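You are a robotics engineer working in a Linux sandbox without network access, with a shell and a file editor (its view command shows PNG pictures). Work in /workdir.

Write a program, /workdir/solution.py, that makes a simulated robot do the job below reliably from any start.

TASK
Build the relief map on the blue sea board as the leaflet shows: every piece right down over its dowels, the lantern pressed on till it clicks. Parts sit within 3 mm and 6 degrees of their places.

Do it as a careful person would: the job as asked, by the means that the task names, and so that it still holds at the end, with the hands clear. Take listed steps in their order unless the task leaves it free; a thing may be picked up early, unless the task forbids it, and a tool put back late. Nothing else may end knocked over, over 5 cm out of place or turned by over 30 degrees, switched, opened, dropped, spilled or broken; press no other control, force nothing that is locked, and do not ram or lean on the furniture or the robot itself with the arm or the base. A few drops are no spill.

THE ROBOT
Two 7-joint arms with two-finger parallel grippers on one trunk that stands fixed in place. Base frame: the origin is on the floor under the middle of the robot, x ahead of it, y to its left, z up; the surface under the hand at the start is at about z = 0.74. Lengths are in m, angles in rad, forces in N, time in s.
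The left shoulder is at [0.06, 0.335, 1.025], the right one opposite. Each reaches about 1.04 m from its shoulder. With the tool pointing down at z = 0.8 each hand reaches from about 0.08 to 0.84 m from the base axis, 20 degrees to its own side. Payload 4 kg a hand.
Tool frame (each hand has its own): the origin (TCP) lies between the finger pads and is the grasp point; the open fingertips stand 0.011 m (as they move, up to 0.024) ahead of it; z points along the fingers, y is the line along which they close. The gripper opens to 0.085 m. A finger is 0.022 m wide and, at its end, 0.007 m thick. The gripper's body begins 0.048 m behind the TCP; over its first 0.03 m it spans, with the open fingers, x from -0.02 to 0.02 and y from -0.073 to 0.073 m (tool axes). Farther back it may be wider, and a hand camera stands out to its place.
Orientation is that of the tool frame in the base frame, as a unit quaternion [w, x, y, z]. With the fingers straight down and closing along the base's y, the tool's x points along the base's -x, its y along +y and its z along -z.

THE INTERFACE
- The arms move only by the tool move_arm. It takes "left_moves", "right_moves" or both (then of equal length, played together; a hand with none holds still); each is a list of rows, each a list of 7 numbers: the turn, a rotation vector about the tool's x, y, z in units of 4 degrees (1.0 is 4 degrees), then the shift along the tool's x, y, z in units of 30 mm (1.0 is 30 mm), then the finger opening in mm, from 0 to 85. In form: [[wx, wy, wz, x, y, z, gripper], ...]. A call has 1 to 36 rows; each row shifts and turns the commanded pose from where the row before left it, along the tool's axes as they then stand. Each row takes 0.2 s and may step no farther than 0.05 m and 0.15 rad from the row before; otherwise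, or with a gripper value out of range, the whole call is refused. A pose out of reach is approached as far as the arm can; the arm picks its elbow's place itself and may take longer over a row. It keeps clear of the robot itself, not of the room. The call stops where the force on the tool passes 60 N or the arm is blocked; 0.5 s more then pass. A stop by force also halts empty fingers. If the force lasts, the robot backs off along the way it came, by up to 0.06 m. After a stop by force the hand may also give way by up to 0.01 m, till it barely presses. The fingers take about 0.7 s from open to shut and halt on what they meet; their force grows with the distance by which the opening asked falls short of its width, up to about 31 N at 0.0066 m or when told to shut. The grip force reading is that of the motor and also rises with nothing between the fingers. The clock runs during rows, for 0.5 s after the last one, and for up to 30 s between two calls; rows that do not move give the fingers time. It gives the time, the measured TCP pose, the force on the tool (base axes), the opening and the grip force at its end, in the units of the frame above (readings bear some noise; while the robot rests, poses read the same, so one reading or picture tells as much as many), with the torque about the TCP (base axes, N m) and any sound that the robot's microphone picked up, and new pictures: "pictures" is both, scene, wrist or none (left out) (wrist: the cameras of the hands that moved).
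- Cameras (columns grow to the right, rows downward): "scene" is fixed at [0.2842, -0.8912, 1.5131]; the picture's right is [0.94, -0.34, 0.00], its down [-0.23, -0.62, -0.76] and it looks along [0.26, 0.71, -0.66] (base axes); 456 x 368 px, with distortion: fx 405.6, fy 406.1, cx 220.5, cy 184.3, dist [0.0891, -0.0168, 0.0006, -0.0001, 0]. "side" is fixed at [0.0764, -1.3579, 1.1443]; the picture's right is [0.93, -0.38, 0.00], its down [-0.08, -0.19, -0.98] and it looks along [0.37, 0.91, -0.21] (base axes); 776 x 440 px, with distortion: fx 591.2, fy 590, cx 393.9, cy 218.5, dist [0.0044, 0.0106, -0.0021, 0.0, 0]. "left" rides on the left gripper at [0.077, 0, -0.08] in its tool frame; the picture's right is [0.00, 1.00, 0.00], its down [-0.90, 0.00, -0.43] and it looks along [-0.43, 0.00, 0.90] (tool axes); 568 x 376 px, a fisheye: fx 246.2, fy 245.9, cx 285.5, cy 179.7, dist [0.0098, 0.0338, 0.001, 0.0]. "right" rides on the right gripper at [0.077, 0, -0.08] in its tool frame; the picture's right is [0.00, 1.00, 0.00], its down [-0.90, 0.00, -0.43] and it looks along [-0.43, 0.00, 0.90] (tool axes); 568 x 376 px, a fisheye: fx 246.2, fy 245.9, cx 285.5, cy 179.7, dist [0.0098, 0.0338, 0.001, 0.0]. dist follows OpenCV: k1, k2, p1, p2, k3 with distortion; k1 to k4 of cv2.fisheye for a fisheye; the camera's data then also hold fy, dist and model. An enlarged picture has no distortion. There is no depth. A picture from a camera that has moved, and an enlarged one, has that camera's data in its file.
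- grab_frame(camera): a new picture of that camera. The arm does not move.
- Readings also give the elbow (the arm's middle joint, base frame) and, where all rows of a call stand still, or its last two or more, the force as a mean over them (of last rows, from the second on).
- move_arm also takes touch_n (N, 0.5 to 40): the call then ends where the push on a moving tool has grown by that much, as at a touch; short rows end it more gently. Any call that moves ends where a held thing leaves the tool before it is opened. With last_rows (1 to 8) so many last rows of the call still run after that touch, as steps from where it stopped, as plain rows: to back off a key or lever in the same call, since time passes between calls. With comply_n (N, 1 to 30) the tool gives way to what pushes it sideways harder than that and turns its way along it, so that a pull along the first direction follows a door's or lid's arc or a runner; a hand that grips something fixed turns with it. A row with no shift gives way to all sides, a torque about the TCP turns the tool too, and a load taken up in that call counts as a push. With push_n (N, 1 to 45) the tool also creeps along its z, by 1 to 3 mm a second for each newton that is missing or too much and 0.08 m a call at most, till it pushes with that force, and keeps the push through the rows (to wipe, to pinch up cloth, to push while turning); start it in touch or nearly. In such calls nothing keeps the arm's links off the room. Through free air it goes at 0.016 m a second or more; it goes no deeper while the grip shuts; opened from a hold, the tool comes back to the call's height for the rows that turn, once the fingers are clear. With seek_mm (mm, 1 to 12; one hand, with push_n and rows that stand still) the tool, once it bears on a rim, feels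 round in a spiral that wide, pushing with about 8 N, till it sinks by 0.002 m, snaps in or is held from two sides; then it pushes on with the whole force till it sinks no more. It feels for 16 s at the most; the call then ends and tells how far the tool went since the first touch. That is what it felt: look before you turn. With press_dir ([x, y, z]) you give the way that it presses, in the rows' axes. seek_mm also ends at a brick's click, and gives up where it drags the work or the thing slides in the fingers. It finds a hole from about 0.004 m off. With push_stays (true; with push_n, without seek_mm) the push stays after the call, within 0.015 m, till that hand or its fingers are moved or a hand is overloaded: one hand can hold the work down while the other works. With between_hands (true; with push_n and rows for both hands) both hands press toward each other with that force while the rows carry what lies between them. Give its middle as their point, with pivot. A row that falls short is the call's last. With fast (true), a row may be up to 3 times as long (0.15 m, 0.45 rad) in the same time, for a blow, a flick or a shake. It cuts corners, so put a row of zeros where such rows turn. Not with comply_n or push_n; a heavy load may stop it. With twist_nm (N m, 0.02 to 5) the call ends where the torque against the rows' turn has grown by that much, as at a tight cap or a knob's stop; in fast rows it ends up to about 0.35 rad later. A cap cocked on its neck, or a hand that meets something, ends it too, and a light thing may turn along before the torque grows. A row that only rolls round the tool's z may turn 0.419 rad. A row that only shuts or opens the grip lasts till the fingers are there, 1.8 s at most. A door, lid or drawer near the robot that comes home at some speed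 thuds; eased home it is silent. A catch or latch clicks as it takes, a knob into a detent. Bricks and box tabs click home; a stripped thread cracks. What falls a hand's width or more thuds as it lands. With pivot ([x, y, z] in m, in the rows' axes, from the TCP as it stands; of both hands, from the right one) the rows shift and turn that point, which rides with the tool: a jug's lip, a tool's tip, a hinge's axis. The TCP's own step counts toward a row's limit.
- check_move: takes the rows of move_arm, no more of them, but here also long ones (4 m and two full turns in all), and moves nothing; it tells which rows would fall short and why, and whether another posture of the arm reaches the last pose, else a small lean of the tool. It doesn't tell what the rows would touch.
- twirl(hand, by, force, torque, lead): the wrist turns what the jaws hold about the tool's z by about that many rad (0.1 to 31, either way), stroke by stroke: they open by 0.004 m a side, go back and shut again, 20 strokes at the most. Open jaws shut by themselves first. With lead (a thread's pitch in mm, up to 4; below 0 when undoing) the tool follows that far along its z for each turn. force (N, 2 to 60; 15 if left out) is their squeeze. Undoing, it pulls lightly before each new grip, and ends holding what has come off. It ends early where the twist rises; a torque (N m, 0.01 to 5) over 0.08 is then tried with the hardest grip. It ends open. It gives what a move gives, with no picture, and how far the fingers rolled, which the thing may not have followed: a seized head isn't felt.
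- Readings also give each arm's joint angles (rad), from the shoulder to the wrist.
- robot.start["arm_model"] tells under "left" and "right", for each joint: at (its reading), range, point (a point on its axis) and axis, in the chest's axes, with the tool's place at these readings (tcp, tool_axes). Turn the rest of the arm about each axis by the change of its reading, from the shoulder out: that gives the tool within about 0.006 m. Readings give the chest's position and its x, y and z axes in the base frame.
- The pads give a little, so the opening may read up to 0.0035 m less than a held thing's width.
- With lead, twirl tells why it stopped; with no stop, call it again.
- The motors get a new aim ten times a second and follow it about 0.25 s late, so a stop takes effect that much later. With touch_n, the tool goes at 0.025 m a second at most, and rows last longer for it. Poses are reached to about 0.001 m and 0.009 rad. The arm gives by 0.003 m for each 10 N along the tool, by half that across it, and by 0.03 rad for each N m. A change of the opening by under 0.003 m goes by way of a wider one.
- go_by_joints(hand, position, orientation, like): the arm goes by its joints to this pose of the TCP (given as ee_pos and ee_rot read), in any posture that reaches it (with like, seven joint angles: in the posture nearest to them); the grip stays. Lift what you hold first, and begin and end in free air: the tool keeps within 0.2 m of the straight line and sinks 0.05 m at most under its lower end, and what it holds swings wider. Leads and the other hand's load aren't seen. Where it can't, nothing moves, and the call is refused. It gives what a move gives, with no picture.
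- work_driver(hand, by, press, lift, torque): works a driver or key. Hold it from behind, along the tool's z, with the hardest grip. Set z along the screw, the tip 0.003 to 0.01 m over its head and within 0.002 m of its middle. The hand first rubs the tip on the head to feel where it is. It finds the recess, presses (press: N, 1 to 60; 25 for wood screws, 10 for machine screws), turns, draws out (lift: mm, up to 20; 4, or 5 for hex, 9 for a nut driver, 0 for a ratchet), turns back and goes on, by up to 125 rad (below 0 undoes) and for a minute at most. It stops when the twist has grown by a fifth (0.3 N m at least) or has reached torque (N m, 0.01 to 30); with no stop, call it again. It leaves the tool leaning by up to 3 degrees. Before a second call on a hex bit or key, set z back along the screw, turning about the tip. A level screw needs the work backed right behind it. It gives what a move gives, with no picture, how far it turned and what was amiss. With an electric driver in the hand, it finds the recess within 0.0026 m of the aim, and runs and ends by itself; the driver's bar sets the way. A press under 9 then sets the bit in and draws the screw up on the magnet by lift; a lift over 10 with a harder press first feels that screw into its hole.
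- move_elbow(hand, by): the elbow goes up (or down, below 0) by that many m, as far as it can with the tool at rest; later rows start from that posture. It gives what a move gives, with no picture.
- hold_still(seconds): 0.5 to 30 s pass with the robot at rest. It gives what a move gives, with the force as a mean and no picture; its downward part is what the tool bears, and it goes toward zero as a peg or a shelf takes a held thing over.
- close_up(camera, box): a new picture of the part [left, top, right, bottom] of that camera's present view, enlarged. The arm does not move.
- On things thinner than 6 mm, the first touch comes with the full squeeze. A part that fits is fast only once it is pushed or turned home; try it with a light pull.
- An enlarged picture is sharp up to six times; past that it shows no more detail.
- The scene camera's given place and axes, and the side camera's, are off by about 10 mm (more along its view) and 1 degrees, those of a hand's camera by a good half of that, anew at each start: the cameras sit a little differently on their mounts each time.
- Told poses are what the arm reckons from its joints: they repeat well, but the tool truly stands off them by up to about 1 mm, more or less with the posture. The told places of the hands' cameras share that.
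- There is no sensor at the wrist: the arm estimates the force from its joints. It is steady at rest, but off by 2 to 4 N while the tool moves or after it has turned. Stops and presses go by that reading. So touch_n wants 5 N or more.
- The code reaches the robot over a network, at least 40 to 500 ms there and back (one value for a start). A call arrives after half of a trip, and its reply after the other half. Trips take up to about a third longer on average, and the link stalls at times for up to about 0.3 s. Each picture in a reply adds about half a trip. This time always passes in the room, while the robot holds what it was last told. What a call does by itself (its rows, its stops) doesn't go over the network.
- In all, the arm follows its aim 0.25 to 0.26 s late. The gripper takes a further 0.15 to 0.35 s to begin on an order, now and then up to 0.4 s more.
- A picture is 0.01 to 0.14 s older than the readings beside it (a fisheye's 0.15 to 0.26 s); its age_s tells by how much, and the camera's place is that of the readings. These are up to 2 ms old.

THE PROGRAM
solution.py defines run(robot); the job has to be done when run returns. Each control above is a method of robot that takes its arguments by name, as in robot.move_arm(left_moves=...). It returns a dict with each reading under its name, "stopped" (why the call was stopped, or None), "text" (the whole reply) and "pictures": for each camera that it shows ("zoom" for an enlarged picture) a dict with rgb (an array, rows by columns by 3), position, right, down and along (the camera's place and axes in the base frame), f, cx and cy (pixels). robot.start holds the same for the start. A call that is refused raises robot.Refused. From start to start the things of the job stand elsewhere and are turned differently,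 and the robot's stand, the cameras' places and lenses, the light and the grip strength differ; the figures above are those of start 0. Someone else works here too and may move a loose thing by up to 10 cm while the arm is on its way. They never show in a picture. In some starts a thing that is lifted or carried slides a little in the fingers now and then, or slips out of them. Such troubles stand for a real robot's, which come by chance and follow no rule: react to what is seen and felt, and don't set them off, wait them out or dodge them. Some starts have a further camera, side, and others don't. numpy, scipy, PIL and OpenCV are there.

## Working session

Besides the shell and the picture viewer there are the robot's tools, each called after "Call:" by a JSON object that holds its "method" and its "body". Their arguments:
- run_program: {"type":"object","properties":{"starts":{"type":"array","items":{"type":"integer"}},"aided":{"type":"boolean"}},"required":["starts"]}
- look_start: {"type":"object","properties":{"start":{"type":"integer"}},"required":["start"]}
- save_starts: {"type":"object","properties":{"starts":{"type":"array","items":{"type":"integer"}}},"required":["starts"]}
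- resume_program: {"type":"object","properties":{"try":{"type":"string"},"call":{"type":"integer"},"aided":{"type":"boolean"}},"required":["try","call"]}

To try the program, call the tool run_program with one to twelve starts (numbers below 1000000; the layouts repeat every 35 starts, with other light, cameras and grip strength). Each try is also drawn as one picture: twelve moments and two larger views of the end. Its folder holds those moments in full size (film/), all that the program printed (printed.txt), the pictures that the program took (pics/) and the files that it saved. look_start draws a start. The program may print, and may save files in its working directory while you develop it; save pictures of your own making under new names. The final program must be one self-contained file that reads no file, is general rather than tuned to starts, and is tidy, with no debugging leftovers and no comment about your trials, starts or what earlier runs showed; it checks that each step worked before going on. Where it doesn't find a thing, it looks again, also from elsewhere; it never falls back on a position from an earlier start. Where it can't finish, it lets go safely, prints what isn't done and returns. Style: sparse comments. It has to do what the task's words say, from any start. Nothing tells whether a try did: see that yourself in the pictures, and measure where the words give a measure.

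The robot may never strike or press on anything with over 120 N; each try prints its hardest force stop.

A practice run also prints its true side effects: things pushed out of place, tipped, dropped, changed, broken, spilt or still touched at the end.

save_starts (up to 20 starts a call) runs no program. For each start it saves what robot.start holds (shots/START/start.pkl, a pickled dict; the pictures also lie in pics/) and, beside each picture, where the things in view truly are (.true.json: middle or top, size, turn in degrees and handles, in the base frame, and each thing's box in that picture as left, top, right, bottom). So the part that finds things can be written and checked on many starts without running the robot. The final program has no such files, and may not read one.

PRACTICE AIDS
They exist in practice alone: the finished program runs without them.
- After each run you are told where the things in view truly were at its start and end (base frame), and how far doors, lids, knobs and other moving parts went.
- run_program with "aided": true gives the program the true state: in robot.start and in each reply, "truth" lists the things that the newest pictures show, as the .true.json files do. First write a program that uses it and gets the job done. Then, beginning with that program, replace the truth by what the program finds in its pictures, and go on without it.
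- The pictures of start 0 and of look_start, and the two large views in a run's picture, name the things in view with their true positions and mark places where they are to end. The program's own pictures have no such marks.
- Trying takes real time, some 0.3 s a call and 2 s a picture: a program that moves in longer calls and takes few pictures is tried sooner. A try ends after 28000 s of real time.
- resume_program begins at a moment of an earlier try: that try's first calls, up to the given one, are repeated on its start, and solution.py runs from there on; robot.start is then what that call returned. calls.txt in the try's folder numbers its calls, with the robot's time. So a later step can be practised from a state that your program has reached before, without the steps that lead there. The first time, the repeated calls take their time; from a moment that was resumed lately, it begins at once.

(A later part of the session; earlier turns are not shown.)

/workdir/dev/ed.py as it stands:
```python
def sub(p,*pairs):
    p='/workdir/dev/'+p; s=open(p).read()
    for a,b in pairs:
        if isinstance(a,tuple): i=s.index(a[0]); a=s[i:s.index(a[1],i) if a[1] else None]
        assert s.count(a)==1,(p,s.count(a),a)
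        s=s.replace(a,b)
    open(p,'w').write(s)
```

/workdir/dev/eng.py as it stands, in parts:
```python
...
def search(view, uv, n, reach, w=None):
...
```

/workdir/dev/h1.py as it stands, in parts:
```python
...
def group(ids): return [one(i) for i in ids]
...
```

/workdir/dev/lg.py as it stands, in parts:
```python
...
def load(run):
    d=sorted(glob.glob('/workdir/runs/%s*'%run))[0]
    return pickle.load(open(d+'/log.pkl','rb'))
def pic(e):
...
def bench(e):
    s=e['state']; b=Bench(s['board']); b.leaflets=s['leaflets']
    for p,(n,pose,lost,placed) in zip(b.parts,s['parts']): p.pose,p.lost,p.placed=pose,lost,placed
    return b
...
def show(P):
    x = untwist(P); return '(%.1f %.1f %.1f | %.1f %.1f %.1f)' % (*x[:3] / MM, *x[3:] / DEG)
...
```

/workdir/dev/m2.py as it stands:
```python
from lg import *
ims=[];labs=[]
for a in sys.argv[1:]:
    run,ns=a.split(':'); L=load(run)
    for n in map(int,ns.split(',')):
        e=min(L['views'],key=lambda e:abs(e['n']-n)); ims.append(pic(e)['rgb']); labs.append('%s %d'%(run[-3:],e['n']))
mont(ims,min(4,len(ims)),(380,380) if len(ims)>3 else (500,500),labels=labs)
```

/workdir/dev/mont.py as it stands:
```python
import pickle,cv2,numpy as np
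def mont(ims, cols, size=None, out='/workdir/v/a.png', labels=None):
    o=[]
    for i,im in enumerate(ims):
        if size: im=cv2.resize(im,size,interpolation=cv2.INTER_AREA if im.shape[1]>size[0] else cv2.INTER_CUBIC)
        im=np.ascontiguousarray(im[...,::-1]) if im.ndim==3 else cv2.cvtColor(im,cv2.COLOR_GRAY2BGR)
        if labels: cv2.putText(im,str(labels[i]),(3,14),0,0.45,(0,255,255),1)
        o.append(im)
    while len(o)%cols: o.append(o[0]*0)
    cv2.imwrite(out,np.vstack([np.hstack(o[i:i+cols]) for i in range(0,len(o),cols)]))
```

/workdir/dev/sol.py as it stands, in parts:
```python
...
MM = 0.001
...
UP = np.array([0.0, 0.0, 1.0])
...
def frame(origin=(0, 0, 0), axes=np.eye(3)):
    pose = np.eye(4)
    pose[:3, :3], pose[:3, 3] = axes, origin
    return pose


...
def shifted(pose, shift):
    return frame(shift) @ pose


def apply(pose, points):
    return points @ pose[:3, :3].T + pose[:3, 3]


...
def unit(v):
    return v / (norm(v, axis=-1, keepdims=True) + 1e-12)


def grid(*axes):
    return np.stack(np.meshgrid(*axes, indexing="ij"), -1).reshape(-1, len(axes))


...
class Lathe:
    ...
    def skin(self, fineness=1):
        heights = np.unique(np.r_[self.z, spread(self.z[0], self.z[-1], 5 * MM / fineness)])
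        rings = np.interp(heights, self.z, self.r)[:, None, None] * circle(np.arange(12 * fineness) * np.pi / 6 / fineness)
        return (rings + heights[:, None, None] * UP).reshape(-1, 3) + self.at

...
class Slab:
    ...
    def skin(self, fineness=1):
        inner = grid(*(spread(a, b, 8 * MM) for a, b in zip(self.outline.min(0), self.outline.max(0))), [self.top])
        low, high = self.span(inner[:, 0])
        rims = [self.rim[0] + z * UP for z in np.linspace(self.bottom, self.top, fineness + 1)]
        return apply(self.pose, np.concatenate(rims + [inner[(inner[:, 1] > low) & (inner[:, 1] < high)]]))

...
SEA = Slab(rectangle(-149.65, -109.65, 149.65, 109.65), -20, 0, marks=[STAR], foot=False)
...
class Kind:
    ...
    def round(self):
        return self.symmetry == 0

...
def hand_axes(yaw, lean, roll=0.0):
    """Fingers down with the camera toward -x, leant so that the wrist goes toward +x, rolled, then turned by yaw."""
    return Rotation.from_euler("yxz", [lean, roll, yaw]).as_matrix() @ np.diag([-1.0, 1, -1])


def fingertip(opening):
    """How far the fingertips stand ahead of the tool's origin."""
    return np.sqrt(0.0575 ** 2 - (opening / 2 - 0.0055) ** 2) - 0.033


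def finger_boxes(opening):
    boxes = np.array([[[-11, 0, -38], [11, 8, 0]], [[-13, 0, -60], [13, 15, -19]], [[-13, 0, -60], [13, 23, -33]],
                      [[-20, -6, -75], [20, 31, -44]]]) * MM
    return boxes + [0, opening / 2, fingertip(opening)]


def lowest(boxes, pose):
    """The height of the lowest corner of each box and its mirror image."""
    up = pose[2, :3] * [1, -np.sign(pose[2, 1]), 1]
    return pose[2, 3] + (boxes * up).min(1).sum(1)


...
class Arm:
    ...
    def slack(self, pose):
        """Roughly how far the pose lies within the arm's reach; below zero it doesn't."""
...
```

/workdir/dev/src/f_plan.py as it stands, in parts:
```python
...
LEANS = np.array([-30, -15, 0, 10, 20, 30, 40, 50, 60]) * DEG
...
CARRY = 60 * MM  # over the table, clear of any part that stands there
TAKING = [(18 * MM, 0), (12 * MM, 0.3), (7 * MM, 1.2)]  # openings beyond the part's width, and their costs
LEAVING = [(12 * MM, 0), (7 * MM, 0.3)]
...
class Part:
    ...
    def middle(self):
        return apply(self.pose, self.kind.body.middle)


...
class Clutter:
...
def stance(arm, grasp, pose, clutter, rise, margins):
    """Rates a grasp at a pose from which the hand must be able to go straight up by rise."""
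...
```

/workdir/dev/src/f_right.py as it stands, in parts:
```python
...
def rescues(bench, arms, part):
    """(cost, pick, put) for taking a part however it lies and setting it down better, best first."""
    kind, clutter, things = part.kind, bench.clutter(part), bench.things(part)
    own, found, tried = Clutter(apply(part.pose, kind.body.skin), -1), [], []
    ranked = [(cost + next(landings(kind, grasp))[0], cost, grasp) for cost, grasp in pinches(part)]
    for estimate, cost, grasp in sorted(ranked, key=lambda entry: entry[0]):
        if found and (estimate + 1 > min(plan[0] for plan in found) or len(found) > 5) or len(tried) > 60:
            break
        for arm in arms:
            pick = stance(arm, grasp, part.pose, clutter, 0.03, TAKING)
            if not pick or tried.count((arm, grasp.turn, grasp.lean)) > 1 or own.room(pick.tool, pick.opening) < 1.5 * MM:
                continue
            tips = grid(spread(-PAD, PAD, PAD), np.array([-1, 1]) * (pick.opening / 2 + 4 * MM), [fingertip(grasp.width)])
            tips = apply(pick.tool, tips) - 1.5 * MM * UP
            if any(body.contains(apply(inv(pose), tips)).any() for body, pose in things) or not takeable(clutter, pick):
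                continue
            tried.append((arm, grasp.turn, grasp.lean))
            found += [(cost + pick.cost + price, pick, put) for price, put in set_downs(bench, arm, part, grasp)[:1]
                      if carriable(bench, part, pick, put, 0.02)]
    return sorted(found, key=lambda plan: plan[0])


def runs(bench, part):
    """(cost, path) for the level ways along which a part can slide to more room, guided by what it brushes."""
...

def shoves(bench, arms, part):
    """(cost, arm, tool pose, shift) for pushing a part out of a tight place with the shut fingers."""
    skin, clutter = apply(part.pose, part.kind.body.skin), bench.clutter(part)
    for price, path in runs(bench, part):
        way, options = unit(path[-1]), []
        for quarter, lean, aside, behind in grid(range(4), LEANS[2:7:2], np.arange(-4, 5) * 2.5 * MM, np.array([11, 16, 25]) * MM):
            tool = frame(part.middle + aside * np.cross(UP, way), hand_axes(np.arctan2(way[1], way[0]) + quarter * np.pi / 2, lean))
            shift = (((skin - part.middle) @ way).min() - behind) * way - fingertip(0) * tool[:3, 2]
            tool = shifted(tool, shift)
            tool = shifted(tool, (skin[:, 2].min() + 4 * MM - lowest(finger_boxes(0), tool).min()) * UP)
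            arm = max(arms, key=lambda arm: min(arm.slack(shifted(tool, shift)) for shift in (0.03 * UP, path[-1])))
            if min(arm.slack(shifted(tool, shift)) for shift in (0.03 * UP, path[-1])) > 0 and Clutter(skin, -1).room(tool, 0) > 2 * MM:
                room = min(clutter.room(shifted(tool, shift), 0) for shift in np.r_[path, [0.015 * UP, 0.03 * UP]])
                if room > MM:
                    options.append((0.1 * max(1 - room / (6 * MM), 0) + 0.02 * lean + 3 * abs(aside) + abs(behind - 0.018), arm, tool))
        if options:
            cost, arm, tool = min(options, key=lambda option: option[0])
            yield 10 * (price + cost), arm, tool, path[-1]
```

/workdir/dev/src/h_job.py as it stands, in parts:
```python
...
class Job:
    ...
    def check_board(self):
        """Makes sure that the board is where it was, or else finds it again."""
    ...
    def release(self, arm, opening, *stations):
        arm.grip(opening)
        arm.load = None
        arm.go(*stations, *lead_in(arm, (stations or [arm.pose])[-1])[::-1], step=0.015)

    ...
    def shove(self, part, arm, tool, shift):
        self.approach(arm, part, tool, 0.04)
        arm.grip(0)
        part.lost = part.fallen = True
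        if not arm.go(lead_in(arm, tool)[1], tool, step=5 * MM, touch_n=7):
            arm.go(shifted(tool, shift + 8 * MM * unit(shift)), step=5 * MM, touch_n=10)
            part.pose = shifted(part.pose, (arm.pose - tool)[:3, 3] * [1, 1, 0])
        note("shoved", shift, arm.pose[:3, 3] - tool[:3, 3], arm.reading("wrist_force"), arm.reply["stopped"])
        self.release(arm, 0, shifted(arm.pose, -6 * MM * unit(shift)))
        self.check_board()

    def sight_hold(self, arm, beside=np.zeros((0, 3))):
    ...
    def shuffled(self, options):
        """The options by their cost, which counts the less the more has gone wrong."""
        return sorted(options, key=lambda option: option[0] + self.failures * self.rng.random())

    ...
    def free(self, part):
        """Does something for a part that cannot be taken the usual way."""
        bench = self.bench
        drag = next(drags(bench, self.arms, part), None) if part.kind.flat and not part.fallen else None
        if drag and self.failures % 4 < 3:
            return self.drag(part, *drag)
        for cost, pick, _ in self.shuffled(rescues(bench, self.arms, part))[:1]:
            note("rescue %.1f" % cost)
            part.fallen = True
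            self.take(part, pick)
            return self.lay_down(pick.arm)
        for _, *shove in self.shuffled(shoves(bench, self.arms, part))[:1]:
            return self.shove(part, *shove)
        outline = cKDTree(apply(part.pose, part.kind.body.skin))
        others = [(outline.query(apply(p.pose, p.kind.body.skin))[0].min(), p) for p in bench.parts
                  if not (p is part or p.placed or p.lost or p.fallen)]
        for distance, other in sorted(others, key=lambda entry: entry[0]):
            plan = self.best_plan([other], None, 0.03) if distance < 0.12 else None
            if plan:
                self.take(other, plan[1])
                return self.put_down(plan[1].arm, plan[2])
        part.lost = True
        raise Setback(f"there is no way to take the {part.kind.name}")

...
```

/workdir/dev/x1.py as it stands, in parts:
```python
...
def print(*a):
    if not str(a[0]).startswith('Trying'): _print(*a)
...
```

Call:
{"method": "run_program", "body": {"starts": [11,16,21,22,23,4,12,20]}}

```text
start 11: the program crashed; ended at 280 s after 113 calls; force stops 0; side effects: none; picture: runs/017_start11/film.png
truly, at the start (base frame, m): long beach layer middle [0.579, 0.222, 0.746], turned -177.0 degrees; middle beach layer middle [0.441, 0.4, 0.746], turned -140.0 degrees; short beach layer middle [0.577, -0.193, 0.746], turned -168.0 degrees; long grass layer middle [0.685, 0.316, 0.746], turned 13.0 degrees; short grass layer middle [0.52, -0.304, 0.746], turned -153.0 degrees; rock layer middle [0.643, -0.283, 0.746], turned -86.0 degrees; long hill layer middle [0.617, 0.522, 0.746], turned -158.0 degrees; short hill layer middle [0.413, -0.512, 0.746], turned 103.0 degrees; snow layer middle [0.556, 0.319, 0.746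], turned 91.0 degrees; model tree middle [0.391, 0.003, 0.762], turned 2.0 degrees; model tree middle [0.333, -0.4, 0.762], turned 171.0 degrees; model tree middle [0.398, -0.239, 0.762], turned 20.0 degrees; model tree middle [0.5, -0.493, 0.762], turned -17.0 degrees; castle tower middle [0.559, -0.401, 0.761], turned -114.0 degrees; model lighthouse middle [0.881, -0.402, 0.768], turned 98.0 degrees; model bridge middle [0.714, -0.44, 0.751], turned 85.0 degrees
truly, at the end (base frame, m): long beach layer middle [0.677, 0.023, 0.766], turned -89.0 degrees; middle beach layer middle [0.59, 0.095, 0.766], turned -89.0 degrees; short beach layer middle [0.592, -0.048, 0.766], turned -89.0 degrees; long grass layer middle [0.655, 0.226, 0.746], turned -10.0 degrees; short grass layer middle [0.59, 0.079, 0.778], turned -89.0 degrees; rock layer middle [0.592, -0.029, 0.778], turned -90.0 degrees; long hill layer middle [0.617, 0.522, 0.746], turned -158.0 degrees; short hill layer middle [0.413, -0.512, 0.746], turned 103.0 degrees; snow layer middle [0.556, 0.319, 0.746], turned 91.0 degrees; model tree middle [0.391, 0.003, 0.762], turned 2.0 degrees; model tree middle [0.333, -0.4, 0.762], turned 171.0 degrees; model tree middle [0.398, -0.239, 0.762], turned 20.0 degrees; model tree middle [0.5, -0.493, 0.762], turned -17.0 degrees; castle tower middle [0.559, -0.401, 0.761], turned -114.0 degrees; model lighthouse middle [0.881, -0.402, 0.768], turned 98.0 degrees; model bridge middle [0.714, -0.44, 0.751], turned 85.0 degrees
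real 390 s, cpu 25 s, 71 calls, 38 views
Traceback (most recent call last):
  File "solution.py", line 2173, in run
    try: _run(robot)
         ~~~~^^^^^^^
  File "solution.py", line 2115, in run
    job.build()
    ~~~~~~~~~^^
  File "solution.py", line 2101, in build
    self.fill(index)
    ~~~~~~~~~^^^^^^^
  File "solution.py", line 2063, in fill
    self.step(index)
    ~~~~~~~~~^^^^^^^
  File "solution.py", line 2018, in step
    self.seek(part, self.failures % 3 * 18 * DEG)
    ~~~~~~~~~^^^^^^^^^^^^^^^^^^^^^^^^^^^^^^^^^^^^
  File "solution.py", line 1773, in seek
    for hunch in hunches + [point] * (part.fallen and distance < 0.33):
                           ~~~~~~~~^~~~~~~~~~~~~~~~~~~~~~~~~~~~~~~~~~~
TypeError: can't multiply sequence by non-int of type 'numpy.bool'

start 16: the program ran to its end; ended at 1065 s after 397 calls; force stops 0; side effects: none; picture: runs/017_start16/film.png
truly, at the start (base frame, m): long beach layer middle [0.658, 0.328, 0.746], turned 175.0 degrees; middle beach layer middle [0.537, 0.466, 0.746], turned 100.0 degrees; short beach layer middle [0.674, -0.134, 0.746], turned -5.0 degrees; long grass layer middle [0.675, 0.418, 0.746], turned -7.0 degrees; short grass layer middle [0.547, -0.116, 0.746], turned -96.0 degrees; rock layer middle [0.815, -0.313, 0.746], turned -149.0 degrees; long hill layer middle [0.875, 0.517, 0.746], turned -90.0 degrees; short hill layer middle [0.642, -0.403, 0.746], turned -7.0 degrees; snow layer middle [0.435, 0.05, 0.746], turned 93.0 degrees; model tree middle [0.559, -0.211, 0.762], turned 64.0 degrees; model tree middle [0.708, -0.326, 0.762], turned 136.0 degrees; model tree middle [0.419, -0.122, 0.762], turned -6.0 degrees; model tree middle [0.474, -0.189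, 0.762], turned 22.0 degrees; castle tower middle [0.479, -0.338, 0.761], turned 82.0 degrees; model lighthouse middle [0.363, -0.046, 0.768], turned -125.0 degrees; model bridge middle [0.691, -0.22, 0.751], turned -179.0 degrees
truly, at the end (base frame, m): long beach layer middle [0.679, 0.117, 0.766], turned -90.0 degrees; middle beach layer middle [0.594, 0.19, 0.766], turned -90.0 degrees; short beach layer middle [0.593, 0.048, 0.766], turned -90.0 degrees; long grass layer middle [0.679, 0.12, 0.778], turned -90.0 degrees; short grass layer middle [0.593, 0.175, 0.778], turned -90.0 degrees; rock layer middle [0.592, 0.066, 0.778], turned -90.0 degrees; long hill layer middle [0.679, 0.109, 0.79], turned -90.0 degrees; short hill layer middle [0.593, 0.175, 0.79], turned -90.0 degrees; snow layer middle [0.679, 0.11, 0.802], turned -90.0 degrees; model tree middle [0.593, 0.233, 0.794], turned 26.0 degrees; model tree middle [0.593, 0.161, 0.818], turned 172.0 degrees; model tree middle [0.679, 0.181, 0.806], turned 38.0 degrees; model tree middle [0.68, 0.22, 0.794], turned 63.0 degrees; castle tower middle [0.679, 0.094, 0.829], turned 171.0 degrees; model lighthouse middle [0.593, 0.055, 0.812], turned -141.0 degrees; model bridge middle [0.636, 0.013, 0.783], turned 0.0 degrees
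[112] trouble the rock sits badly in the hand
[252] trouble the bridge is not where it was
The relief map is built.
real 1937 s, cpu 150 s, 260 calls, 125 views

start 21: the program ran to its end; ended at 1238 s after 433 calls; force stops 0; side effects: none; picture: runs/017_start21/film.png
truly, at the start (base frame, m): long beach layer middle [0.643, 0.282, 0.746], turned 176.0 degrees; middle beach layer middle [0.628, 0.558, 0.746], turned 28.0 degrees; short beach layer middle [0.44, -0.474, 0.746], turned -14.0 degrees; long grass layer middle [0.745, 0.384, 0.746], turned -10.0 degrees; short grass layer middle [0.604, -0.369, 0.746], turned 77.0 degrees; rock layer middle [0.701, -0.219, 0.746], turned 175.0 degrees; long hill layer middle [0.778, 0.513, 0.746], turned -132.0 degrees; short hill layer middle [0.72, -0.324, 0.746], turned 45.0 degrees; snow layer middle [0.403, 0.39, 0.746], turned -13.0 degrees; model tree middle [0.5, -0.283, 0.762], turned -139.0 degrees; model tree middle [0.81, -0.2, 0.762], turned -19.0 degrees; model tree middle [0.395, -0.055, 0.762], turned -8.0 degrees; model tree middle [0.824, -0.397, 0.762], turned 51.0 degrees; castle tower middle [0.568, -0.218, 0.761], turned 154.0 degrees; model lighthouse middle [0.636, -0.125, 0.768], turned 159.0 degrees; model bridge middle [0.798, -0.144, 0.751], turned 10.0 degrees
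truly, at the end (base frame, m): long beach layer middle [0.679, 0.068, 0.766], turned -90.0 degrees; middle beach layer middle [0.593, 0.14, 0.766], turned -90.0 degrees; short beach layer middle [0.593, -0.003, 0.766], turned -90.0 degrees; long grass layer middle [0.679, 0.07, 0.778], turned -91.0 degrees; short grass layer middle [0.593, 0.125, 0.778], turned -90.0 degrees; rock layer middle [0.593, 0.016, 0.778], turned -90.0 degrees; long hill layer middle [0.678, 0.059, 0.79], turned -90.0 degrees; short hill layer middle [0.593, 0.125, 0.79], turned -90.0 degrees; snow layer middle [0.68, 0.061, 0.802], turned -90.0 degrees; model tree middle [0.679, 0.131, 0.806], turned 2.0 degrees; model tree middle [0.594, 0.111, 0.818], turned 21.0 degrees; model tree middle [0.679, 0.17, 0.794], turned -59.0 degrees; model tree middle [0.594, 0.184, 0.794], turned 166.0 degrees; castle tower middle [0.679, 0.044, 0.829], turned 169.0 degrees; model lighthouse middle [0.593, 0.006, 0.812], turned 10.0 degrees; model bridge middle [0.636, -0.036, 0.783], turned -180.0 degrees
[418] trouble the lantern is not where it was
The relief map is built.
real 2139 s, cpu 220 s, 283 calls, 136 views

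start 22: the program ran to its end; ended at 2173 s after 573 calls; force stops 0; side effects: none; picture: runs/017_start22/film.png
truly, at the start (base frame, m): long beach layer middle [0.678, 0.331, 0.746], turned 176.0 degrees; middle beach layer middle [0.431, 0.505, 0.746], turned 21.0 degrees; short beach layer middle [0.601, -0.142, 0.746], turned 92.0 degrees; long grass layer middle [0.727, 0.42, 0.746], turned 0.0 degrees; short grass layer middle [0.494, 0.195, 0.746], turned -158.0 degrees; rock layer middle [0.728, -0.102, 0.746], turned -75.0 degrees; long hill layer middle [0.683, 0.561, 0.746], turned 67.0 degrees; short hill layer middle [0.673, -0.375, 0.746], turned 84.0 degrees; snow layer middle [0.392, 0.28, 0.746], turned -127.0 degrees; model tree middle [0.586, -0.253, 0.762], turned -104.0 degrees; model tree middle [0.822, -0.242, 0.762], turned -112.0 degrees; model tree middle [0.362, -0.25, 0.762], turned 49.0 degrees; model tree middle [0.663, -0.082, 0.762], turned -8.0 degrees; castle tower middle [0.944, -0.17, 0.761], turned -117.0 degrees; model lighthouse middle [0.731, -0.458, 0.768], turned -59.0 degrees; model bridge middle [0.742, -0.221, 0.751], turned -85.0 degrees
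truly, at the end (base frame, m): long beach layer middle [0.729, 0.118, 0.766], turned -90.0 degrees; middle beach layer middle [0.643, 0.19, 0.766], turned -90.0 degrees; short beach layer middle [0.643, 0.048, 0.766], turned -90.0 degrees; long grass layer middle [0.729, 0.119, 0.778], turned -90.0 degrees; short grass layer middle [0.643, 0.175, 0.778], turned -90.0 degrees; rock layer middle [0.643, 0.066, 0.778], turned -90.0 degrees; long hill layer middle [0.729, 0.11, 0.79], turned -90.0 degrees; short hill layer middle [0.643, 0.174, 0.79], turned -90.0 degrees; snow layer middle [0.73, 0.11, 0.802], turned -90.0 degrees; model tree middle [0.643, 0.16, 0.818], turned 14.0 degrees; model tree middle [0.644, 0.234, 0.794], turned -100.0 degrees; model tree middle [0.729, 0.219, 0.794], turned 106.0 degrees; model tree middle [0.729, 0.181, 0.806], turned -53.0 degrees; castle tower middle [0.73, 0.094, 0.829], turned -90.0 degrees; model lighthouse middle [0.643, 0.056, 0.812], turned -10.0 degrees; model bridge middle [0.686, 0.014, 0.783], turned 180.0 degrees
[105] trouble the grip missed the rock
[426] trouble there is no way to take the lantern
[432] trouble there is no way to take the lantern
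[440] trouble there is no way to take the lantern
cut by the practice time cap
real 3639 s, cpu 1013 s, 352 calls, 211 views

start 23: the program ran to its end; ended at 936 s after 342 calls; force stops 0; side effects: none; picture: runs/017_start23/film.png
truly, at the start (base frame, m): long beach layer middle [0.522, 0.288, 0.746], turned 180.0 degrees; middle beach layer middle [0.494, 0.468, 0.746], turned -89.0 degrees; short beach layer middle [0.387, -0.021, 0.746], turned -60.0 degrees; long grass layer middle [0.772, 0.336, 0.746], turned 11.0 degrees; short grass layer middle [0.556, -0.196, 0.746], turned -37.0 degrees; rock layer middle [0.588, -0.384, 0.746], turned 42.0 degrees; long hill layer middle [0.692, 0.515, 0.746], turned -102.0 degrees; short hill layer middle [0.68, -0.141, 0.746], turned -6.0 degrees; snow layer middle [0.368, 0.121, 0.746], turned -155.0 degrees; model tree middle [0.667, -0.283, 0.762], turned -70.0 degrees; model tree middle [0.77, -0.207, 0.762], turned 169.0 degrees; model tree middle [0.744, -0.385, 0.762], turned 113.0 degrees; model tree middle [0.757, -0.128, 0.762], turned -178.0 degrees; castle tower middle [0.458, -0.225, 0.761], turned -5.0 degrees; model lighthouse middle [0.537, -0.119, 0.768], turned 132.0 degrees; model bridge middle [0.803, -0.276, 0.751], turned -13.0 degrees
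truly, at the end (base frame, m): long beach layer middle [0.679, 0.068, 0.766], turned -90.0 degrees; middle beach layer middle [0.593, 0.139, 0.766], turned -90.0 degrees; short beach layer middle [0.593, -0.002, 0.766], turned -90.0 degrees; long grass layer middle [0.68, 0.069, 0.778], turned -90.0 degrees; short grass layer middle [0.593, 0.125, 0.778], turned -90.0 degrees; rock layer middle [0.593, 0.017, 0.778], turned -90.0 degrees; long hill layer middle [0.679, 0.06, 0.79], turned -90.0 degrees; short hill layer middle [0.593, 0.125, 0.79], turned -90.0 degrees; snow layer middle [0.68, 0.061, 0.802], turned -90.0 degrees; model tree middle [0.679, 0.132, 0.806], turned -43.0 degrees; model tree middle [0.594, 0.111, 0.818], turned -164.0 degrees; model tree middle [0.593, 0.184, 0.794], turned 63.0 degrees; model tree middle [0.68, 0.17, 0.794], turned 138.0 degrees; castle tower middle [0.68, 0.044, 0.829], turned 25.0 degrees; model lighthouse middle [0.593, 0.006, 0.812], turned 147.0 degrees; model bridge middle [0.636, -0.036, 0.783], turned -1.0 degrees
The relief map is built.
real 1724 s, cpu 138 s, 225 calls, 107 views

start 4: the program ran to its end; ended at 1174 s after 410 calls; force stops 0; side effects: none; picture: runs/017_start4/film.png
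truly, at the start (base frame, m): long beach layer middle [0.623, 0.273, 0.746], turned -178.0 degrees; middle beach layer middle [0.6, 0.525, 0.746], turned -107.0 degrees; short beach layer middle [0.812, -0.196, 0.746], turned 165.0 degrees; long grass layer middle [0.716, 0.37, 0.746], turned -14.0 degrees; short grass layer middle [0.469, -0.243, 0.746], turned 3.0 degrees; rock layer middle [0.9, -0.3, 0.746], turned 6.0 degrees; long hill layer middle [0.839, 0.513, 0.746], turned 2.0 degrees; short hill layer middle [0.606, -0.268, 0.746], turned 176.0 degrees; snow layer middle [0.572, 0.379, 0.746], turned -62.0 degrees; model tree middle [0.557, -0.431, 0.762], turned 171.0 degrees; model tree middle [0.442, -0.149, 0.762], turned 85.0 degrees; model tree middle [0.686, -0.197, 0.762], turned -159.0 degrees; model tree middle [0.58, -0.379, 0.762], turned 21.0 degrees; castle tower middle [0.606, -0.165, 0.761], turned -53.0 degrees; model lighthouse middle [0.772, -0.433, 0.768], turned 154.0 degrees; model bridge middle [0.454, -0.032, 0.751], turned -97.0 degrees
truly, at the end (base frame, m): long beach layer middle [0.679, 0.067, 0.766], turned -90.0 degrees; middle beach layer middle [0.593, 0.14, 0.766], turned -90.0 degrees; short beach layer middle [0.593, -0.003, 0.766], turned -91.0 degrees; long grass layer middle [0.679, 0.07, 0.778], turned -90.0 degrees; short grass layer middle [0.593, 0.125, 0.778], turned -90.0 degrees; rock layer middle [0.592, 0.017, 0.778], turned -90.0 degrees; long hill layer middle [0.679, 0.059, 0.79], turned -90.0 degrees; short hill layer middle [0.593, 0.125, 0.79], turned -89.0 degrees; snow layer middle [0.68, 0.06, 0.802], turned -90.0 degrees; model tree middle [0.594, 0.111, 0.818], turned -145.0 degrees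; model tree middle [0.679, 0.169, 0.794], turned 129.0 degrees; model tree middle [0.679, 0.132, 0.806], turned -132.0 degrees; model tree middle [0.593, 0.184, 0.794], turned 143.0 degrees; castle tower middle [0.68, 0.044, 0.829], turned -169.0 degrees; model lighthouse middle [0.593, 0.006, 0.812], turned 157.0 degrees; model bridge middle [0.636, -0.037, 0.783], turned 0.0 degrees
[269] trouble the grip missed the tower
The relief map is built.
real 2093 s, cpu 163 s, 267 calls, 129 views

start 12: the program ran to its end; ended at 1020 s after 379 calls; force stops 0; side effects: none; picture: runs/017_start12/film.png
truly, at the start (base frame, m): long beach layer middle [0.584, 0.587, 0.746], turned 0.0 degrees; middle beach layer middle [0.471, 0.378, 0.746], turned -9.0 degrees; short beach layer middle [0.391, 0.021, 0.746], turned -159.0 degrees; long grass layer middle [0.64, 0.41, 0.746], turned 171.0 degrees; short grass layer middle [0.362, -0.317, 0.746], turned 166.0 degrees; rock layer middle [0.866, -0.25, 0.746], turned 77.0 degrees; long hill layer middle [0.796, 0.378, 0.746], turned 173.0 degrees; short hill layer middle [0.664, -0.246, 0.746], turned -89.0 degrees; snow layer middle [0.412, 0.143, 0.746], turned -90.0 degrees; model tree middle [0.488, -0.27, 0.762], turned 152.0 degrees; model tree middle [0.55, -0.447, 0.762], turned -144.0 degrees; model tree middle [0.666, -0.416, 0.762], turned 34.0 degrees; model tree middle [0.524, -0.34, 0.762], turned -138.0 degrees; castle tower middle [0.663, -0.359, 0.761], turned -40.0 degrees; model lighthouse middle [0.756, -0.241, 0.768], turned -164.0 degrees; model bridge middle [0.519, -0.203, 0.751], turned -163.0 degrees
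truly, at the end (base frame, m): long beach layer middle [0.679, 0.068, 0.766], turned -90.0 degrees; middle beach layer middle [0.594, 0.14, 0.766], turned -90.0 degrees; short beach layer middle [0.593, -0.003, 0.766], turned -90.0 degrees; long grass layer middle [0.679, 0.07, 0.778], turned -90.0 degrees; short grass layer middle [0.592, 0.125, 0.778], turned -90.0 degrees; rock layer middle [0.593, 0.016, 0.778], turned -90.0 degrees; long hill layer middle [0.679, 0.059, 0.79], turned -90.0 degrees; short hill layer middle [0.593, 0.124, 0.79], turned -90.0 degrees; snow layer middle [0.679, 0.06, 0.802], turned -90.0 degrees; model tree middle [0.679, 0.169, 0.794], turned 120.0 degrees; model tree middle [0.593, 0.184, 0.794], turned -37.0 degrees; model tree middle [0.679, 0.131, 0.806], turned 79.0 degrees; model tree middle [0.593, 0.111, 0.818], turned -108.0 degrees; castle tower middle [0.679, 0.043, 0.829], turned -11.0 degrees; model lighthouse middle [0.593, 0.006, 0.812], turned -134.0 degrees; model bridge middle [0.636, -0.037, 0.783], turned 180.0 degrees
[120] trouble the short hill is not where it was
[141] trouble the grip missed the short hill
[154] trouble the grip missed the short hill
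[166] trouble the grip missed the short hill
The relief map is built.
real 1836 s, cpu 121 s, 248 calls, 124 views

start 20: the program ran to its end; ended at 743 s after 295 calls; force stops 0; side effects: none; picture: runs/017_start20/film.png
truly, at the start (base frame, m): long beach layer middle [0.548, 0.283, 0.746], turned 0.0 degrees; middle beach layer middle [0.543, 0.576, 0.746], turned -3.0 degrees; short beach layer middle [0.502, -0.15, 0.746], turned -175.0 degrees; long grass layer middle [0.639, 0.37, 0.746], turned 1.0 degrees; short grass layer middle [0.499, -0.233, 0.746], turned 175.0 degrees; rock layer middle [0.633, -0.426, 0.746], turned -89.0 degrees; long hill layer middle [0.879, 0.381, 0.746], turned 150.0 degrees; short hill layer middle [0.4, 0.03, 0.746], turned -179.0 degrees; snow layer middle [0.335, 0.382, 0.746], turned -170.0 degrees; model tree middle [0.612, -0.365, 0.762], turned -10.0 degrees; model tree middle [0.566, -0.299, 0.762], turned 54.0 degrees; model tree middle [0.734, -0.113, 0.762], turned -5.0 degrees; model tree middle [0.913, -0.262, 0.762], turned 152.0 degrees; castle tower middle [0.33, -0.282, 0.761], turned 165.0 degrees; model lighthouse middle [0.6, -0.24, 0.768], turned 134.0 degrees; model bridge middle [0.719, -0.172, 0.751], turned 11.0 degrees
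truly, at the end (base frame, m): long beach layer middle [0.679, 0.067, 0.766], turned -90.0 degrees; middle beach layer middle [0.593, 0.14, 0.766], turned -90.0 degrees; short beach layer middle [0.593, -0.002, 0.766], turned -90.0 degrees; long grass layer middle [0.679, 0.07, 0.778], turned -90.0 degrees; short grass layer middle [0.593, 0.126, 0.778], turned -90.0 degrees; rock layer middle [0.593, 0.016, 0.778], turned -90.0 degrees; long hill layer middle [0.679, 0.06, 0.79], turned -90.0 degrees; short hill layer middle [0.593, 0.125, 0.79], turned -90.0 degrees; snow layer middle [0.679, 0.061, 0.802], turned -90.0 degrees; model tree middle [0.679, 0.132, 0.806], turned 32.0 degrees; model tree middle [0.594, 0.184, 0.794], turned 80.0 degrees; model tree middle [0.68, 0.17, 0.794], turned -60.0 degrees; model tree middle [0.593, 0.111, 0.818], turned 152.0 degrees; castle tower middle [0.679, 0.044, 0.829], turned -152.0 degrees; model lighthouse middle [0.593, 0.006, 0.812], turned 151.0 degrees; model bridge middle [0.636, -0.036, 0.783], turned 0.0 degrees
The relief map is built.
real 1342 s, cpu 81 s, 199 calls, 93 views
```

```bash
cd /workdir/dev; export OMP_NUM_THREADS=1 OPENBLAS_NUM_THREADS=1; sed -n '/== lantern/,$p' ../runs/017_start22/notes.txt | cut -c1-150 | head -16; echo; sed -n '/== short hill/,/== long hill/p' ../runs/017_start12/notes.txt | cut -c1-170 | grep -v "board\|plan"| head -40; grep -B4 "grip missed" ../runs/017_start4/notes.txt ../runs/017_start22/notes.txt -h | cut -c1-200; python m2.py 017_start22:423,425 017_start12:116,118,120,139,141,154
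```

```text
[411] == lantern
[411] plan 1.6 direct
[414] take right lean 30 roll 0 moved (0.2 -0.2 0.1 | -0.0 -0.0 0.0)
[416] width 18.9 of 19.0 (-0.3 0.5 -0.8 | 0.2 0.0 -0.1) [ 2.2  0.1 -1.2] None
[417] chaos
[419] SETBACK DROP lantern [0.66 0.03 0.9 ] 1162.8 False
[420] trouble the lantern slipped out
[426] examine lantern [0.68 0.03 0.78] 0.92 66 [0.68 0.03 0.77] tilt 95
[426] trouble there is no way to take the lantern
[432] examine lantern [0.68 0.04 0.77] 0.92 111 [0.68 0.04 0.77] tilt 85
[432] trouble there is no way to take the lantern
[434] check board 0.99 223 (-0.1 0.7 0.4 | 0.0 0.0 -0.0)
[440] examine lantern [0.68 0.03 0.78] 0.92 121 [0.68 0.04 0.77] tilt 85
[440] trouble there is no way to take the lantern
[446] examine lantern [0.68 0.03 0.78] 0.89 56 [0.68 0.04 0.77] tilt 84
[446] trouble there is no way to take the lantern

[117] == short hill
[120] trouble the short hill is not where it was
[124] take right lean 10 roll 0 moved (0.5 0.0 0.5 | -0.0 -0.0 0.0)
[126] width 32.0 of 32.1 (-0.7 -0.0 0.1 | -0.1 -0.0 0.2) [-1.9  2.1  1. ] None
[127] chaos
[129] SETBACK DROP short hill [ 0.65 -0.07  0.86] 321.3 False
[130] trouble the short hill slipped out
[136] examine short hill [ 0.59 -0.11  0.75] 0.99 247 [ 0.59 -0.11  0.75] tilt 1
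[138] take right lean 10 roll -0 moved (0.5 0.1 0.3 | -0.0 -0.0 -0.0)
[139] width 39.6 of 32.1 (1.8 0.5 -10.3 | -0.0 0.0 0.1) [-0.4 -1.3  0. ] stopped in row 11 (right hand): the force on the tool change
[141] trouble the grip missed the short hill
[149] examine short hill [ 0.59 -0.11  0.75] 1.00 239 [ 0.59 -0.11  0.75] tilt 0
[151] take right lean 10 roll -0 moved (0.7 -0.5 0.3 | 0.0 -0.0 -0.4)
[152] width 39.1 of 32.1 (2.6 0.0 -10.2 | -0.2 -0.1 -0.3) [-0.3  1.8  1.6] stopped in row 11 (right hand): the force on the tool change
[154] trouble the grip missed the short hill
[160] examine short hill [ 0.59 -0.11  0.75] 1.00 257 [ 0.59 -0.11  0.75] tilt 0
[163] take left lean 0 roll -0 moved (0.5 1.1 0.5 | 0.0 -0.0 -0.2)
[164] width 38.9 of 32.1 (-0.3 -0.8 -11.0 | -0.3 -0.1 0.3) [-1.1  0.5  0.9] stopped in row 12 (left hand): the force on the tool changed
[166] trouble the grip missed the short hill
[172] examine short hill [ 0.59 -0.11  0.75] 1.00 251 [ 0.59 -0.11  0.75] tilt 0
[175] take right lean 0 roll 0 moved (0.1 -1.1 0.3 | 0.0 -0.0 -0.1)
[179] dragged [-0.09 -0.04  0.  ] [-0.09 -0.04 -0.  ] [6.2 1.1 8.3]
[187] examine short hill [ 0.51 -0.14  0.75] 1.00 247 [ 0.51 -0.14  0.75] tilt 0
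[190] take left lean 30 roll -0 moved (0.3 0.7 0.1 | 0.0 0.0 -0.2)
[192] width 32.0 of 32.1 (0.1 -0.3 -0.3 | 0.1 0.1 0.3) [-1.3  1.   0.6] None
[194]   hold 0.97 71 (0.3 0.3 0.2 | 0.0 0.0 -0.5)
[195]   off (0.1 -0.1 27.3 | -0.4 0.1 -0.1) down None (0.2 0.4 0.4 | 0.1 -0.0 -0.1) [-0.6  1.3  3.9]
[198] == long hill
[262] examine tower [ 0.64 -0.01  0.79] 0.87 86 [ 0.64 -0.01  0.78] tilt 86
[262] rescue 9.8
[265] take right lean -13 roll -30 moved (0.5 0.7 1.6 | -0.5 1.5 -0.0)
[267] width 0.0 of 23.5 (-3.3 -1.0 -8.9 | -0.1 -0.6 0.2) [-0.6  3.3  7.7] None
[269] trouble the grip missed the tower
--
[97] examine rock [ 0.4  -0.01  0.75] 0.98 252 [ 0.4  -0.01  0.75] tilt 180
[97] rescue 8.1
[101] take right lean 60 roll -0 moved (-0.2 1.9 0.2 | -0.2 0.0 -0.0)
[103] width 0.0 of 58.7 (0.6 0.1 -0.5 | -0.3 -0.4 -0.2) [ 0.6 -0.1 -0.2] None
[105] trouble the grip missed the rock
```

View /workdir/v/a.png

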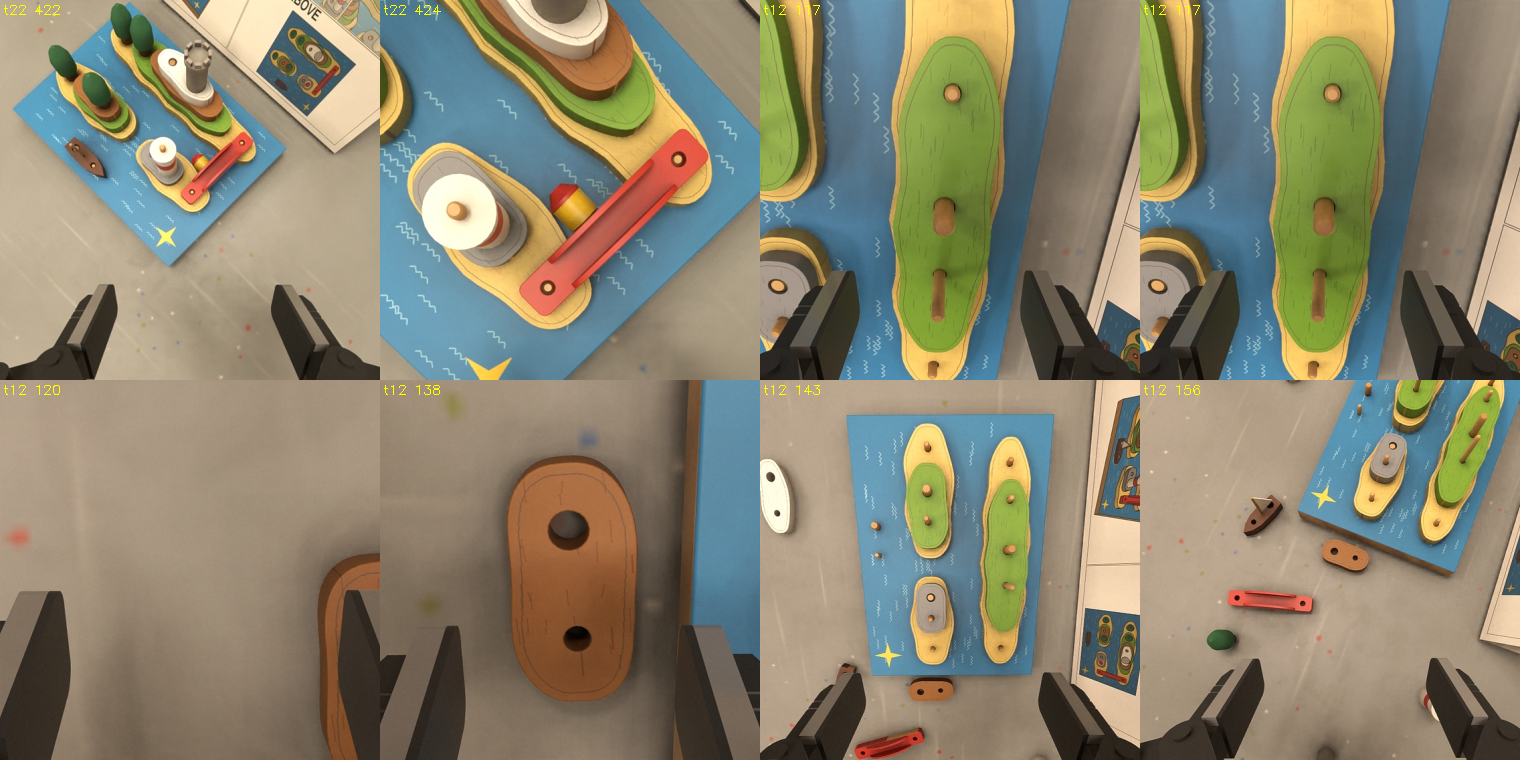

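```bash
cd /workdir/dev; export OMP_NUM_THREADS=1 OPENBLAS_NUM_THREADS=1; cat > q4.py <<'E'
from lg import *
L=load('017_start12')
for n in (138,151,163):
    e=[e for e in L['views'] if e['n']==n][0]; b=bench(e); p=b.parts[6]; c=L['calls'][e['ncall']]
    tool=c['goal']; sk=apply(inv(tool),apply(p.pose,p.kind.body.skin)); m=abs(sk[:,0])<.012; m2=abs(sk[:,0])<.016
    bd=apply(inv(tool),apply(b.board,SEA.skin())); k=(abs(bd[:,0])<.012)&(abs(bd[:,1])<.05)
    print(n,c['opening']/MM,'hill y',sk[m,1].min()/MM,sk[m,1].max()/MM,sk[m2,1].min()/MM,sk[m2,1].max()/MM,'board |y|',abs(bd[k,1]).min()/MM, np.sign(bd[k,1][0]), 'end',show(inv(tool)@c['pose']),c['text'][:200].replace('\n',' '))
import re
st={}
for d in sorted(glob.glob('/workdir/runs/01[0-7]_*')):
    try: L=pickle.load(open(d+'/log.pkl','rb'))
    except Exception: continue
    C=L['calls']
    for a,c in zip(C,C[1:]):
        if a['o'].get('touch_n')==9 and 'opening' in a and a['opening']>.01:
            w=re.search(a['arm']+r'_grip_width: ([\d.]+)',c['text'])
            if c['opening']==0 and w:
                mg=round((a['opening']-float(w.group(1)))/MM); key=7 if mg<10 else 12 if mg<15 else 18; st.setdefault(key,[0,0])[0]+=1
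            elif a['r']: print(d[-11:],round(a['opening']/MM,1),show(inv(a['goal'])@a['pose']))
print(st)
E
python q4.py
```

```text
138 39.13121813304515 hill y -16.292258868539967 15.958699035108214 -16.323387788366976 15.958699035108214 board |y| 29.401168272095116 1.0 end (1.8 0.5 -10.3 | -0.0 0.0 0.1) t: 348.3 left_ee_pos: [0.4013, 0.6103, 1.0207] left_ee_rot: [0.002, 0.842, -0.54, 0.0] left_wrist_force: [1.0, -0.4, 1.5] left_torque: [0.21, 0.2, -0.03] left_grip_width: 0.06 left_grip_force: 0.1 lef
151 39.13121813304515 hill y -15.742682620571351 16.42246076753591 -15.925122009265644 16.42246076753591 board |y| 29.62832506856494 1.0 end (2.6 0.0 -10.2 | -0.2 -0.1 -0.3) t: 381.1 left_ee_pos: [0.4013, 0.6103, 1.0207] left_ee_rot: [0.002, 0.842, -0.54, 0.0] left_wrist_force: [1.8, -0.7, 1.9] left_torque: [0.16, 0.34, -0.06] left_grip_width: 0.06 left_grip_force: 0.1 le
163 39.13121813304515 hill y -17.254054997015793 14.894793941176612 -17.378241469926017 14.894793941176612 board |y| 28.324837163190256 1.0 end (-0.3 -0.8 -11.0 | -0.3 -0.1 0.3) t: 414.6 left_ee_pos: [0.5874, -0.109, 0.7764] left_ee_rot: [0.001, 0.003, 1.0, 0.003] left_wrist_force: [-1.1, 0.5, 0.9] left_torque: [0.11, 0.09, -0.15] left_grip_width: 0.0389 left_grip_force: 0.2 
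011_start11 58.4 (1.2 0.6 -5.1 | -0.3 0.1 0.3)
013_start14 60.0 (11.1 -0.5 -31.3 | 0.2 0.0 0.0)
013_start14 60.0 (10.8 -1.1 -31.5 | 0.2 0.0 -0.3)
013_start14 60.0 (11.2 -0.7 -31.0 | -0.2 -0.1 -0.0)
013_start15 65.8 (5.1 -2.4 -4.2 | 0.4 0.3 0.3)
016_start11 37.0 (1.5 -0.1 -10.2 | 0.3 -0.3 0.1)
017_start12 39.1 (1.8 0.5 -10.3 | -0.0 0.0 0.1)
017_start12 39.1 (2.6 0.0 -10.2 | -0.2 -0.1 -0.3)
017_start12 39.1 (-0.3 -0.8 -11.0 | -0.3 -0.1 0.3)
{18: [821, 0], 7: [3, 0], 12: [15, 0]}
```

```bash
cd /workdir/dev; export OMP_NUM_THREADS=1 OPENBLAS_NUM_THREADS=1; cat > /tmp/e6.py <<'E'
from ed import sub
sub('src/f_plan.py',
('TAKING = [(18 * MM, 0), (12 * MM, 0.3), (7 * MM, 1.2)]','TAKING = [(18 * MM, 0), (12 * MM, 0.3), (9.5 * MM, 1.8)]'))
sub('src/f_right.py',
('pick = stance(arm, grasp, part.pose, clutter, 0.03, TAKING)','pick = stance(arm, grasp, part.pose, clutter, 0.03, TAKING + [(7 * MM, 3)])'),
(('def shoves(',None),'''def shoves(bench, arms, part):
    """(cost, arm, tool pose, shift, on top) for sliding a part out of a tight place with the shut fingers."""
    skin, clutter = apply(part.pose, part.kind.body.skin), bench.clutter(part)
    hull = apply(part.pose, part.kind.body.bulk[0].skin(2))
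    top = np.r_[hull.mean(0)[:2], hull[norm((hull - hull.mean(0))[:, :2], axis=1) < 14 * MM, 2].max()]
    for price, path in runs(bench, part):
        way, options = unit(path[-1]), []
        rear = np.r_[part.middle[:2], skin[:, 2].min() + 4 * MM] + ((skin - part.middle) @ way).min() * way
        spots = [(3 * abs(aside) + abs(behind - 0.018), rear + aside * np.cross(UP, way) - behind * way, 2 * MM)
                 for aside, behind in grid(np.arange(-4, 5) * 2.5 * MM, np.array([11, 16, 25]) * MM)] + [(0.15, top + MM * UP, 0.3 * MM)]
        for (cost, spot, spare), quarter, lean in itertools.product(spots, range(4), LEANS[2:7:2]):
            tool = frame(spot, hand_axes(np.arctan2(way[1], way[0]) + quarter * np.pi / 2, lean)) @ frame(-fingertip(0) * UP)
            tool = shifted(tool, (spot[2] - lowest(finger_boxes(0), tool).min()) * UP)
            arm = max(arms, key=lambda arm: min(arm.slack(shifted(tool, shift)) for shift in (0.03 * UP, path[-1])))
            if min(arm.slack(shifted(tool, shift)) for shift in (0.03 * UP, path[-1])) > 0 and Clutter(skin, -1).room(tool, 0) > spare:
                room = min(clutter.room(shifted(tool, shift), 0) for shift in np.r_[path, [0.015 * UP, 0.03 * UP]])
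                if room > MM:
                    options.append((cost + 0.1 * max(1 - room / (6 * MM), 0) + 0.02 * lean, arm, tool, spot[2] > top[2]))
        if options:
            cost, arm, tool, on_top = min(options, key=lambda option: option[0])
            yield 10 * (price + cost), arm, tool, path[-1], on_top
'''))
sub('src/h_job.py',
('''        self.release(arm, 0, shifted(arm.pose, -6 * MM * unit(shift)))
        self.check_board()
''','''        self.release(arm, 0, shifted(arm.pose, -6 * MM * unit(shift)))
'''),
('''        for _, *shove in self.shuffled(shoves(bench, self.arms, part))[:1]:
            return self.shove(part, *shove)
''','''        for _, arm, tool, shift, on_top in self.shuffled(shoves(bench, self.arms, part))[:1]:
            (self.drag if on_top else self.shove)(part, arm, tool, shift)
            return self.check_board()
'''),
('''                for hunch in hunches + [point] * (part.fallen and distance < 0.33):''','''                for hunch in hunches + ([point] if part.fallen and distance < 0.33 else []):'''))
E
PYTHONPATH=. python /tmp/e6.py; python build.py; cat r1.py | head -20; cat p2.py
```

```text
2124 lines
from lg import *
import os
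class R: pass
def arms_for(start):
    r=R(); r.start=pickle.load(open('../shots/%d/start.pkl'%(start%35),'rb')); return [Arm(r,h) for h in HANDS]
if __name__=='__main__':
  for run in sys.argv[1:]:
    L=load(run); A={a.name:a for a in arms_for(int(run.split('start')[1]))}
    V=L['views']; out=[]
    for i,e in enumerate(V[:-1]):
        if V[i+1]['load'] and not e['load'] or i==len(V)-2:
            if i==len(V)-2: e=V[-1]
            b=bench(e); arm=A[e['arm']]; n=V[i+1]['load'] or 'rock'
            part=min([p for p in b.parts if p.kind.name==n and not p.lost and not p.placed],key=lambda p:norm(p.middle-e['tool'][:3,3]),default=None)
            if part is None: continue
            spot=[s for (k,s),p in zip(LEAFLET_ORDER,b.parts) if k.name==n][sum(p.placed for p in b.parts if p.kind.name==n)]
            goal=b.board@spot; h=pegs(part.kind,spot)[:,2].max()+5*MM
            P=plans(b,list(A.values()),part,goal,max(h,.03))
            if not P: continue
            _,pick,put=P[0]; t=time.time(); held=inv(pick.grasp.tool)
from r1 import *
from multiprocessing import Pool
cv2.setNumThreads(1)
D=pickle.load(open('drops.pkl','rb'))
def case(c):
    if isinstance(c,int):
        r=D[c]; b=bench(r['views'][0]); part=b.parts[r['i']]; part.lost=part.fallen=True
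        part.pose=grounded(b,part,sight_fallen([view(e) for e in r['views'][1:]],b,part,np.array(r['truth']['centre'])).pose); arms=arms_for(int(r['run'].split('start')[1][0]))
    else:
        i,x,y,rot,st=c; arms=arms_for(st); b=Bench(level((.667,.02 if st==2 else .17,.76),-np.pi/2)); b.leaflets=[b.board@level((0,.15,-.02))]
        for j in range(i): b.parts[j].pose=b.board@LEAFLET_ORDER[j][1]; b.parts[j].placed=True; b.parts[j].lost=False
        part=b.parts[i]; body=part.kind.body; P=twist(np.r_[0,0,0,np.array(rot)*DEG])@frame(-body.middle); P=shifted(P,(x*MM,y*MM,-apply(P,body.skin)[:,2].min())); part.pose=b.board@P
    part.lost=False; s='%s %s: '%(c,part.kind.name)
    for k in range(3):
        t=time.time(); R=rescues(b,arms,part)
        if R: return s+'rescue %.1f'%R[0][0]
        t=time.time(); S=sorted(shoves(b,arms,part),key=lambda o:o[0])
        if not S: return s+'NONE '+str([(round(p,2),(path[-1]@b.board[:3,:3]*1000).round()) for p,path in runs(b,part)])
        c_,arm,tool,shift=S[0]; s+='shove %.1f %s %s at %s %.0fs, '%(c_,arm.name,(shift@b.board[:3,:3]*1000).round(),(apply(inv(b.board),tool[:3,3])*1000).round(),time.time()-t); part.pose=shifted(part.pose,shift)
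    return s+'STUCK'
C=[64,65]+[(i,x,19,rot,st) for i,rot in ((6,(0,0,0)),(9,(20,0,0)),(8,(0,0,0)),(11,(0,90,0)),(12,(0,90,0)),(15,(0,90,0)),(17,(0,90,0)),(17,(0,0,0)),(10,(0,0,0))) for x,st in ((-55,2),(50,1))]
if __name__=='__main__':
    for s in Pool(2).imap(case,C,1): print(s)
```

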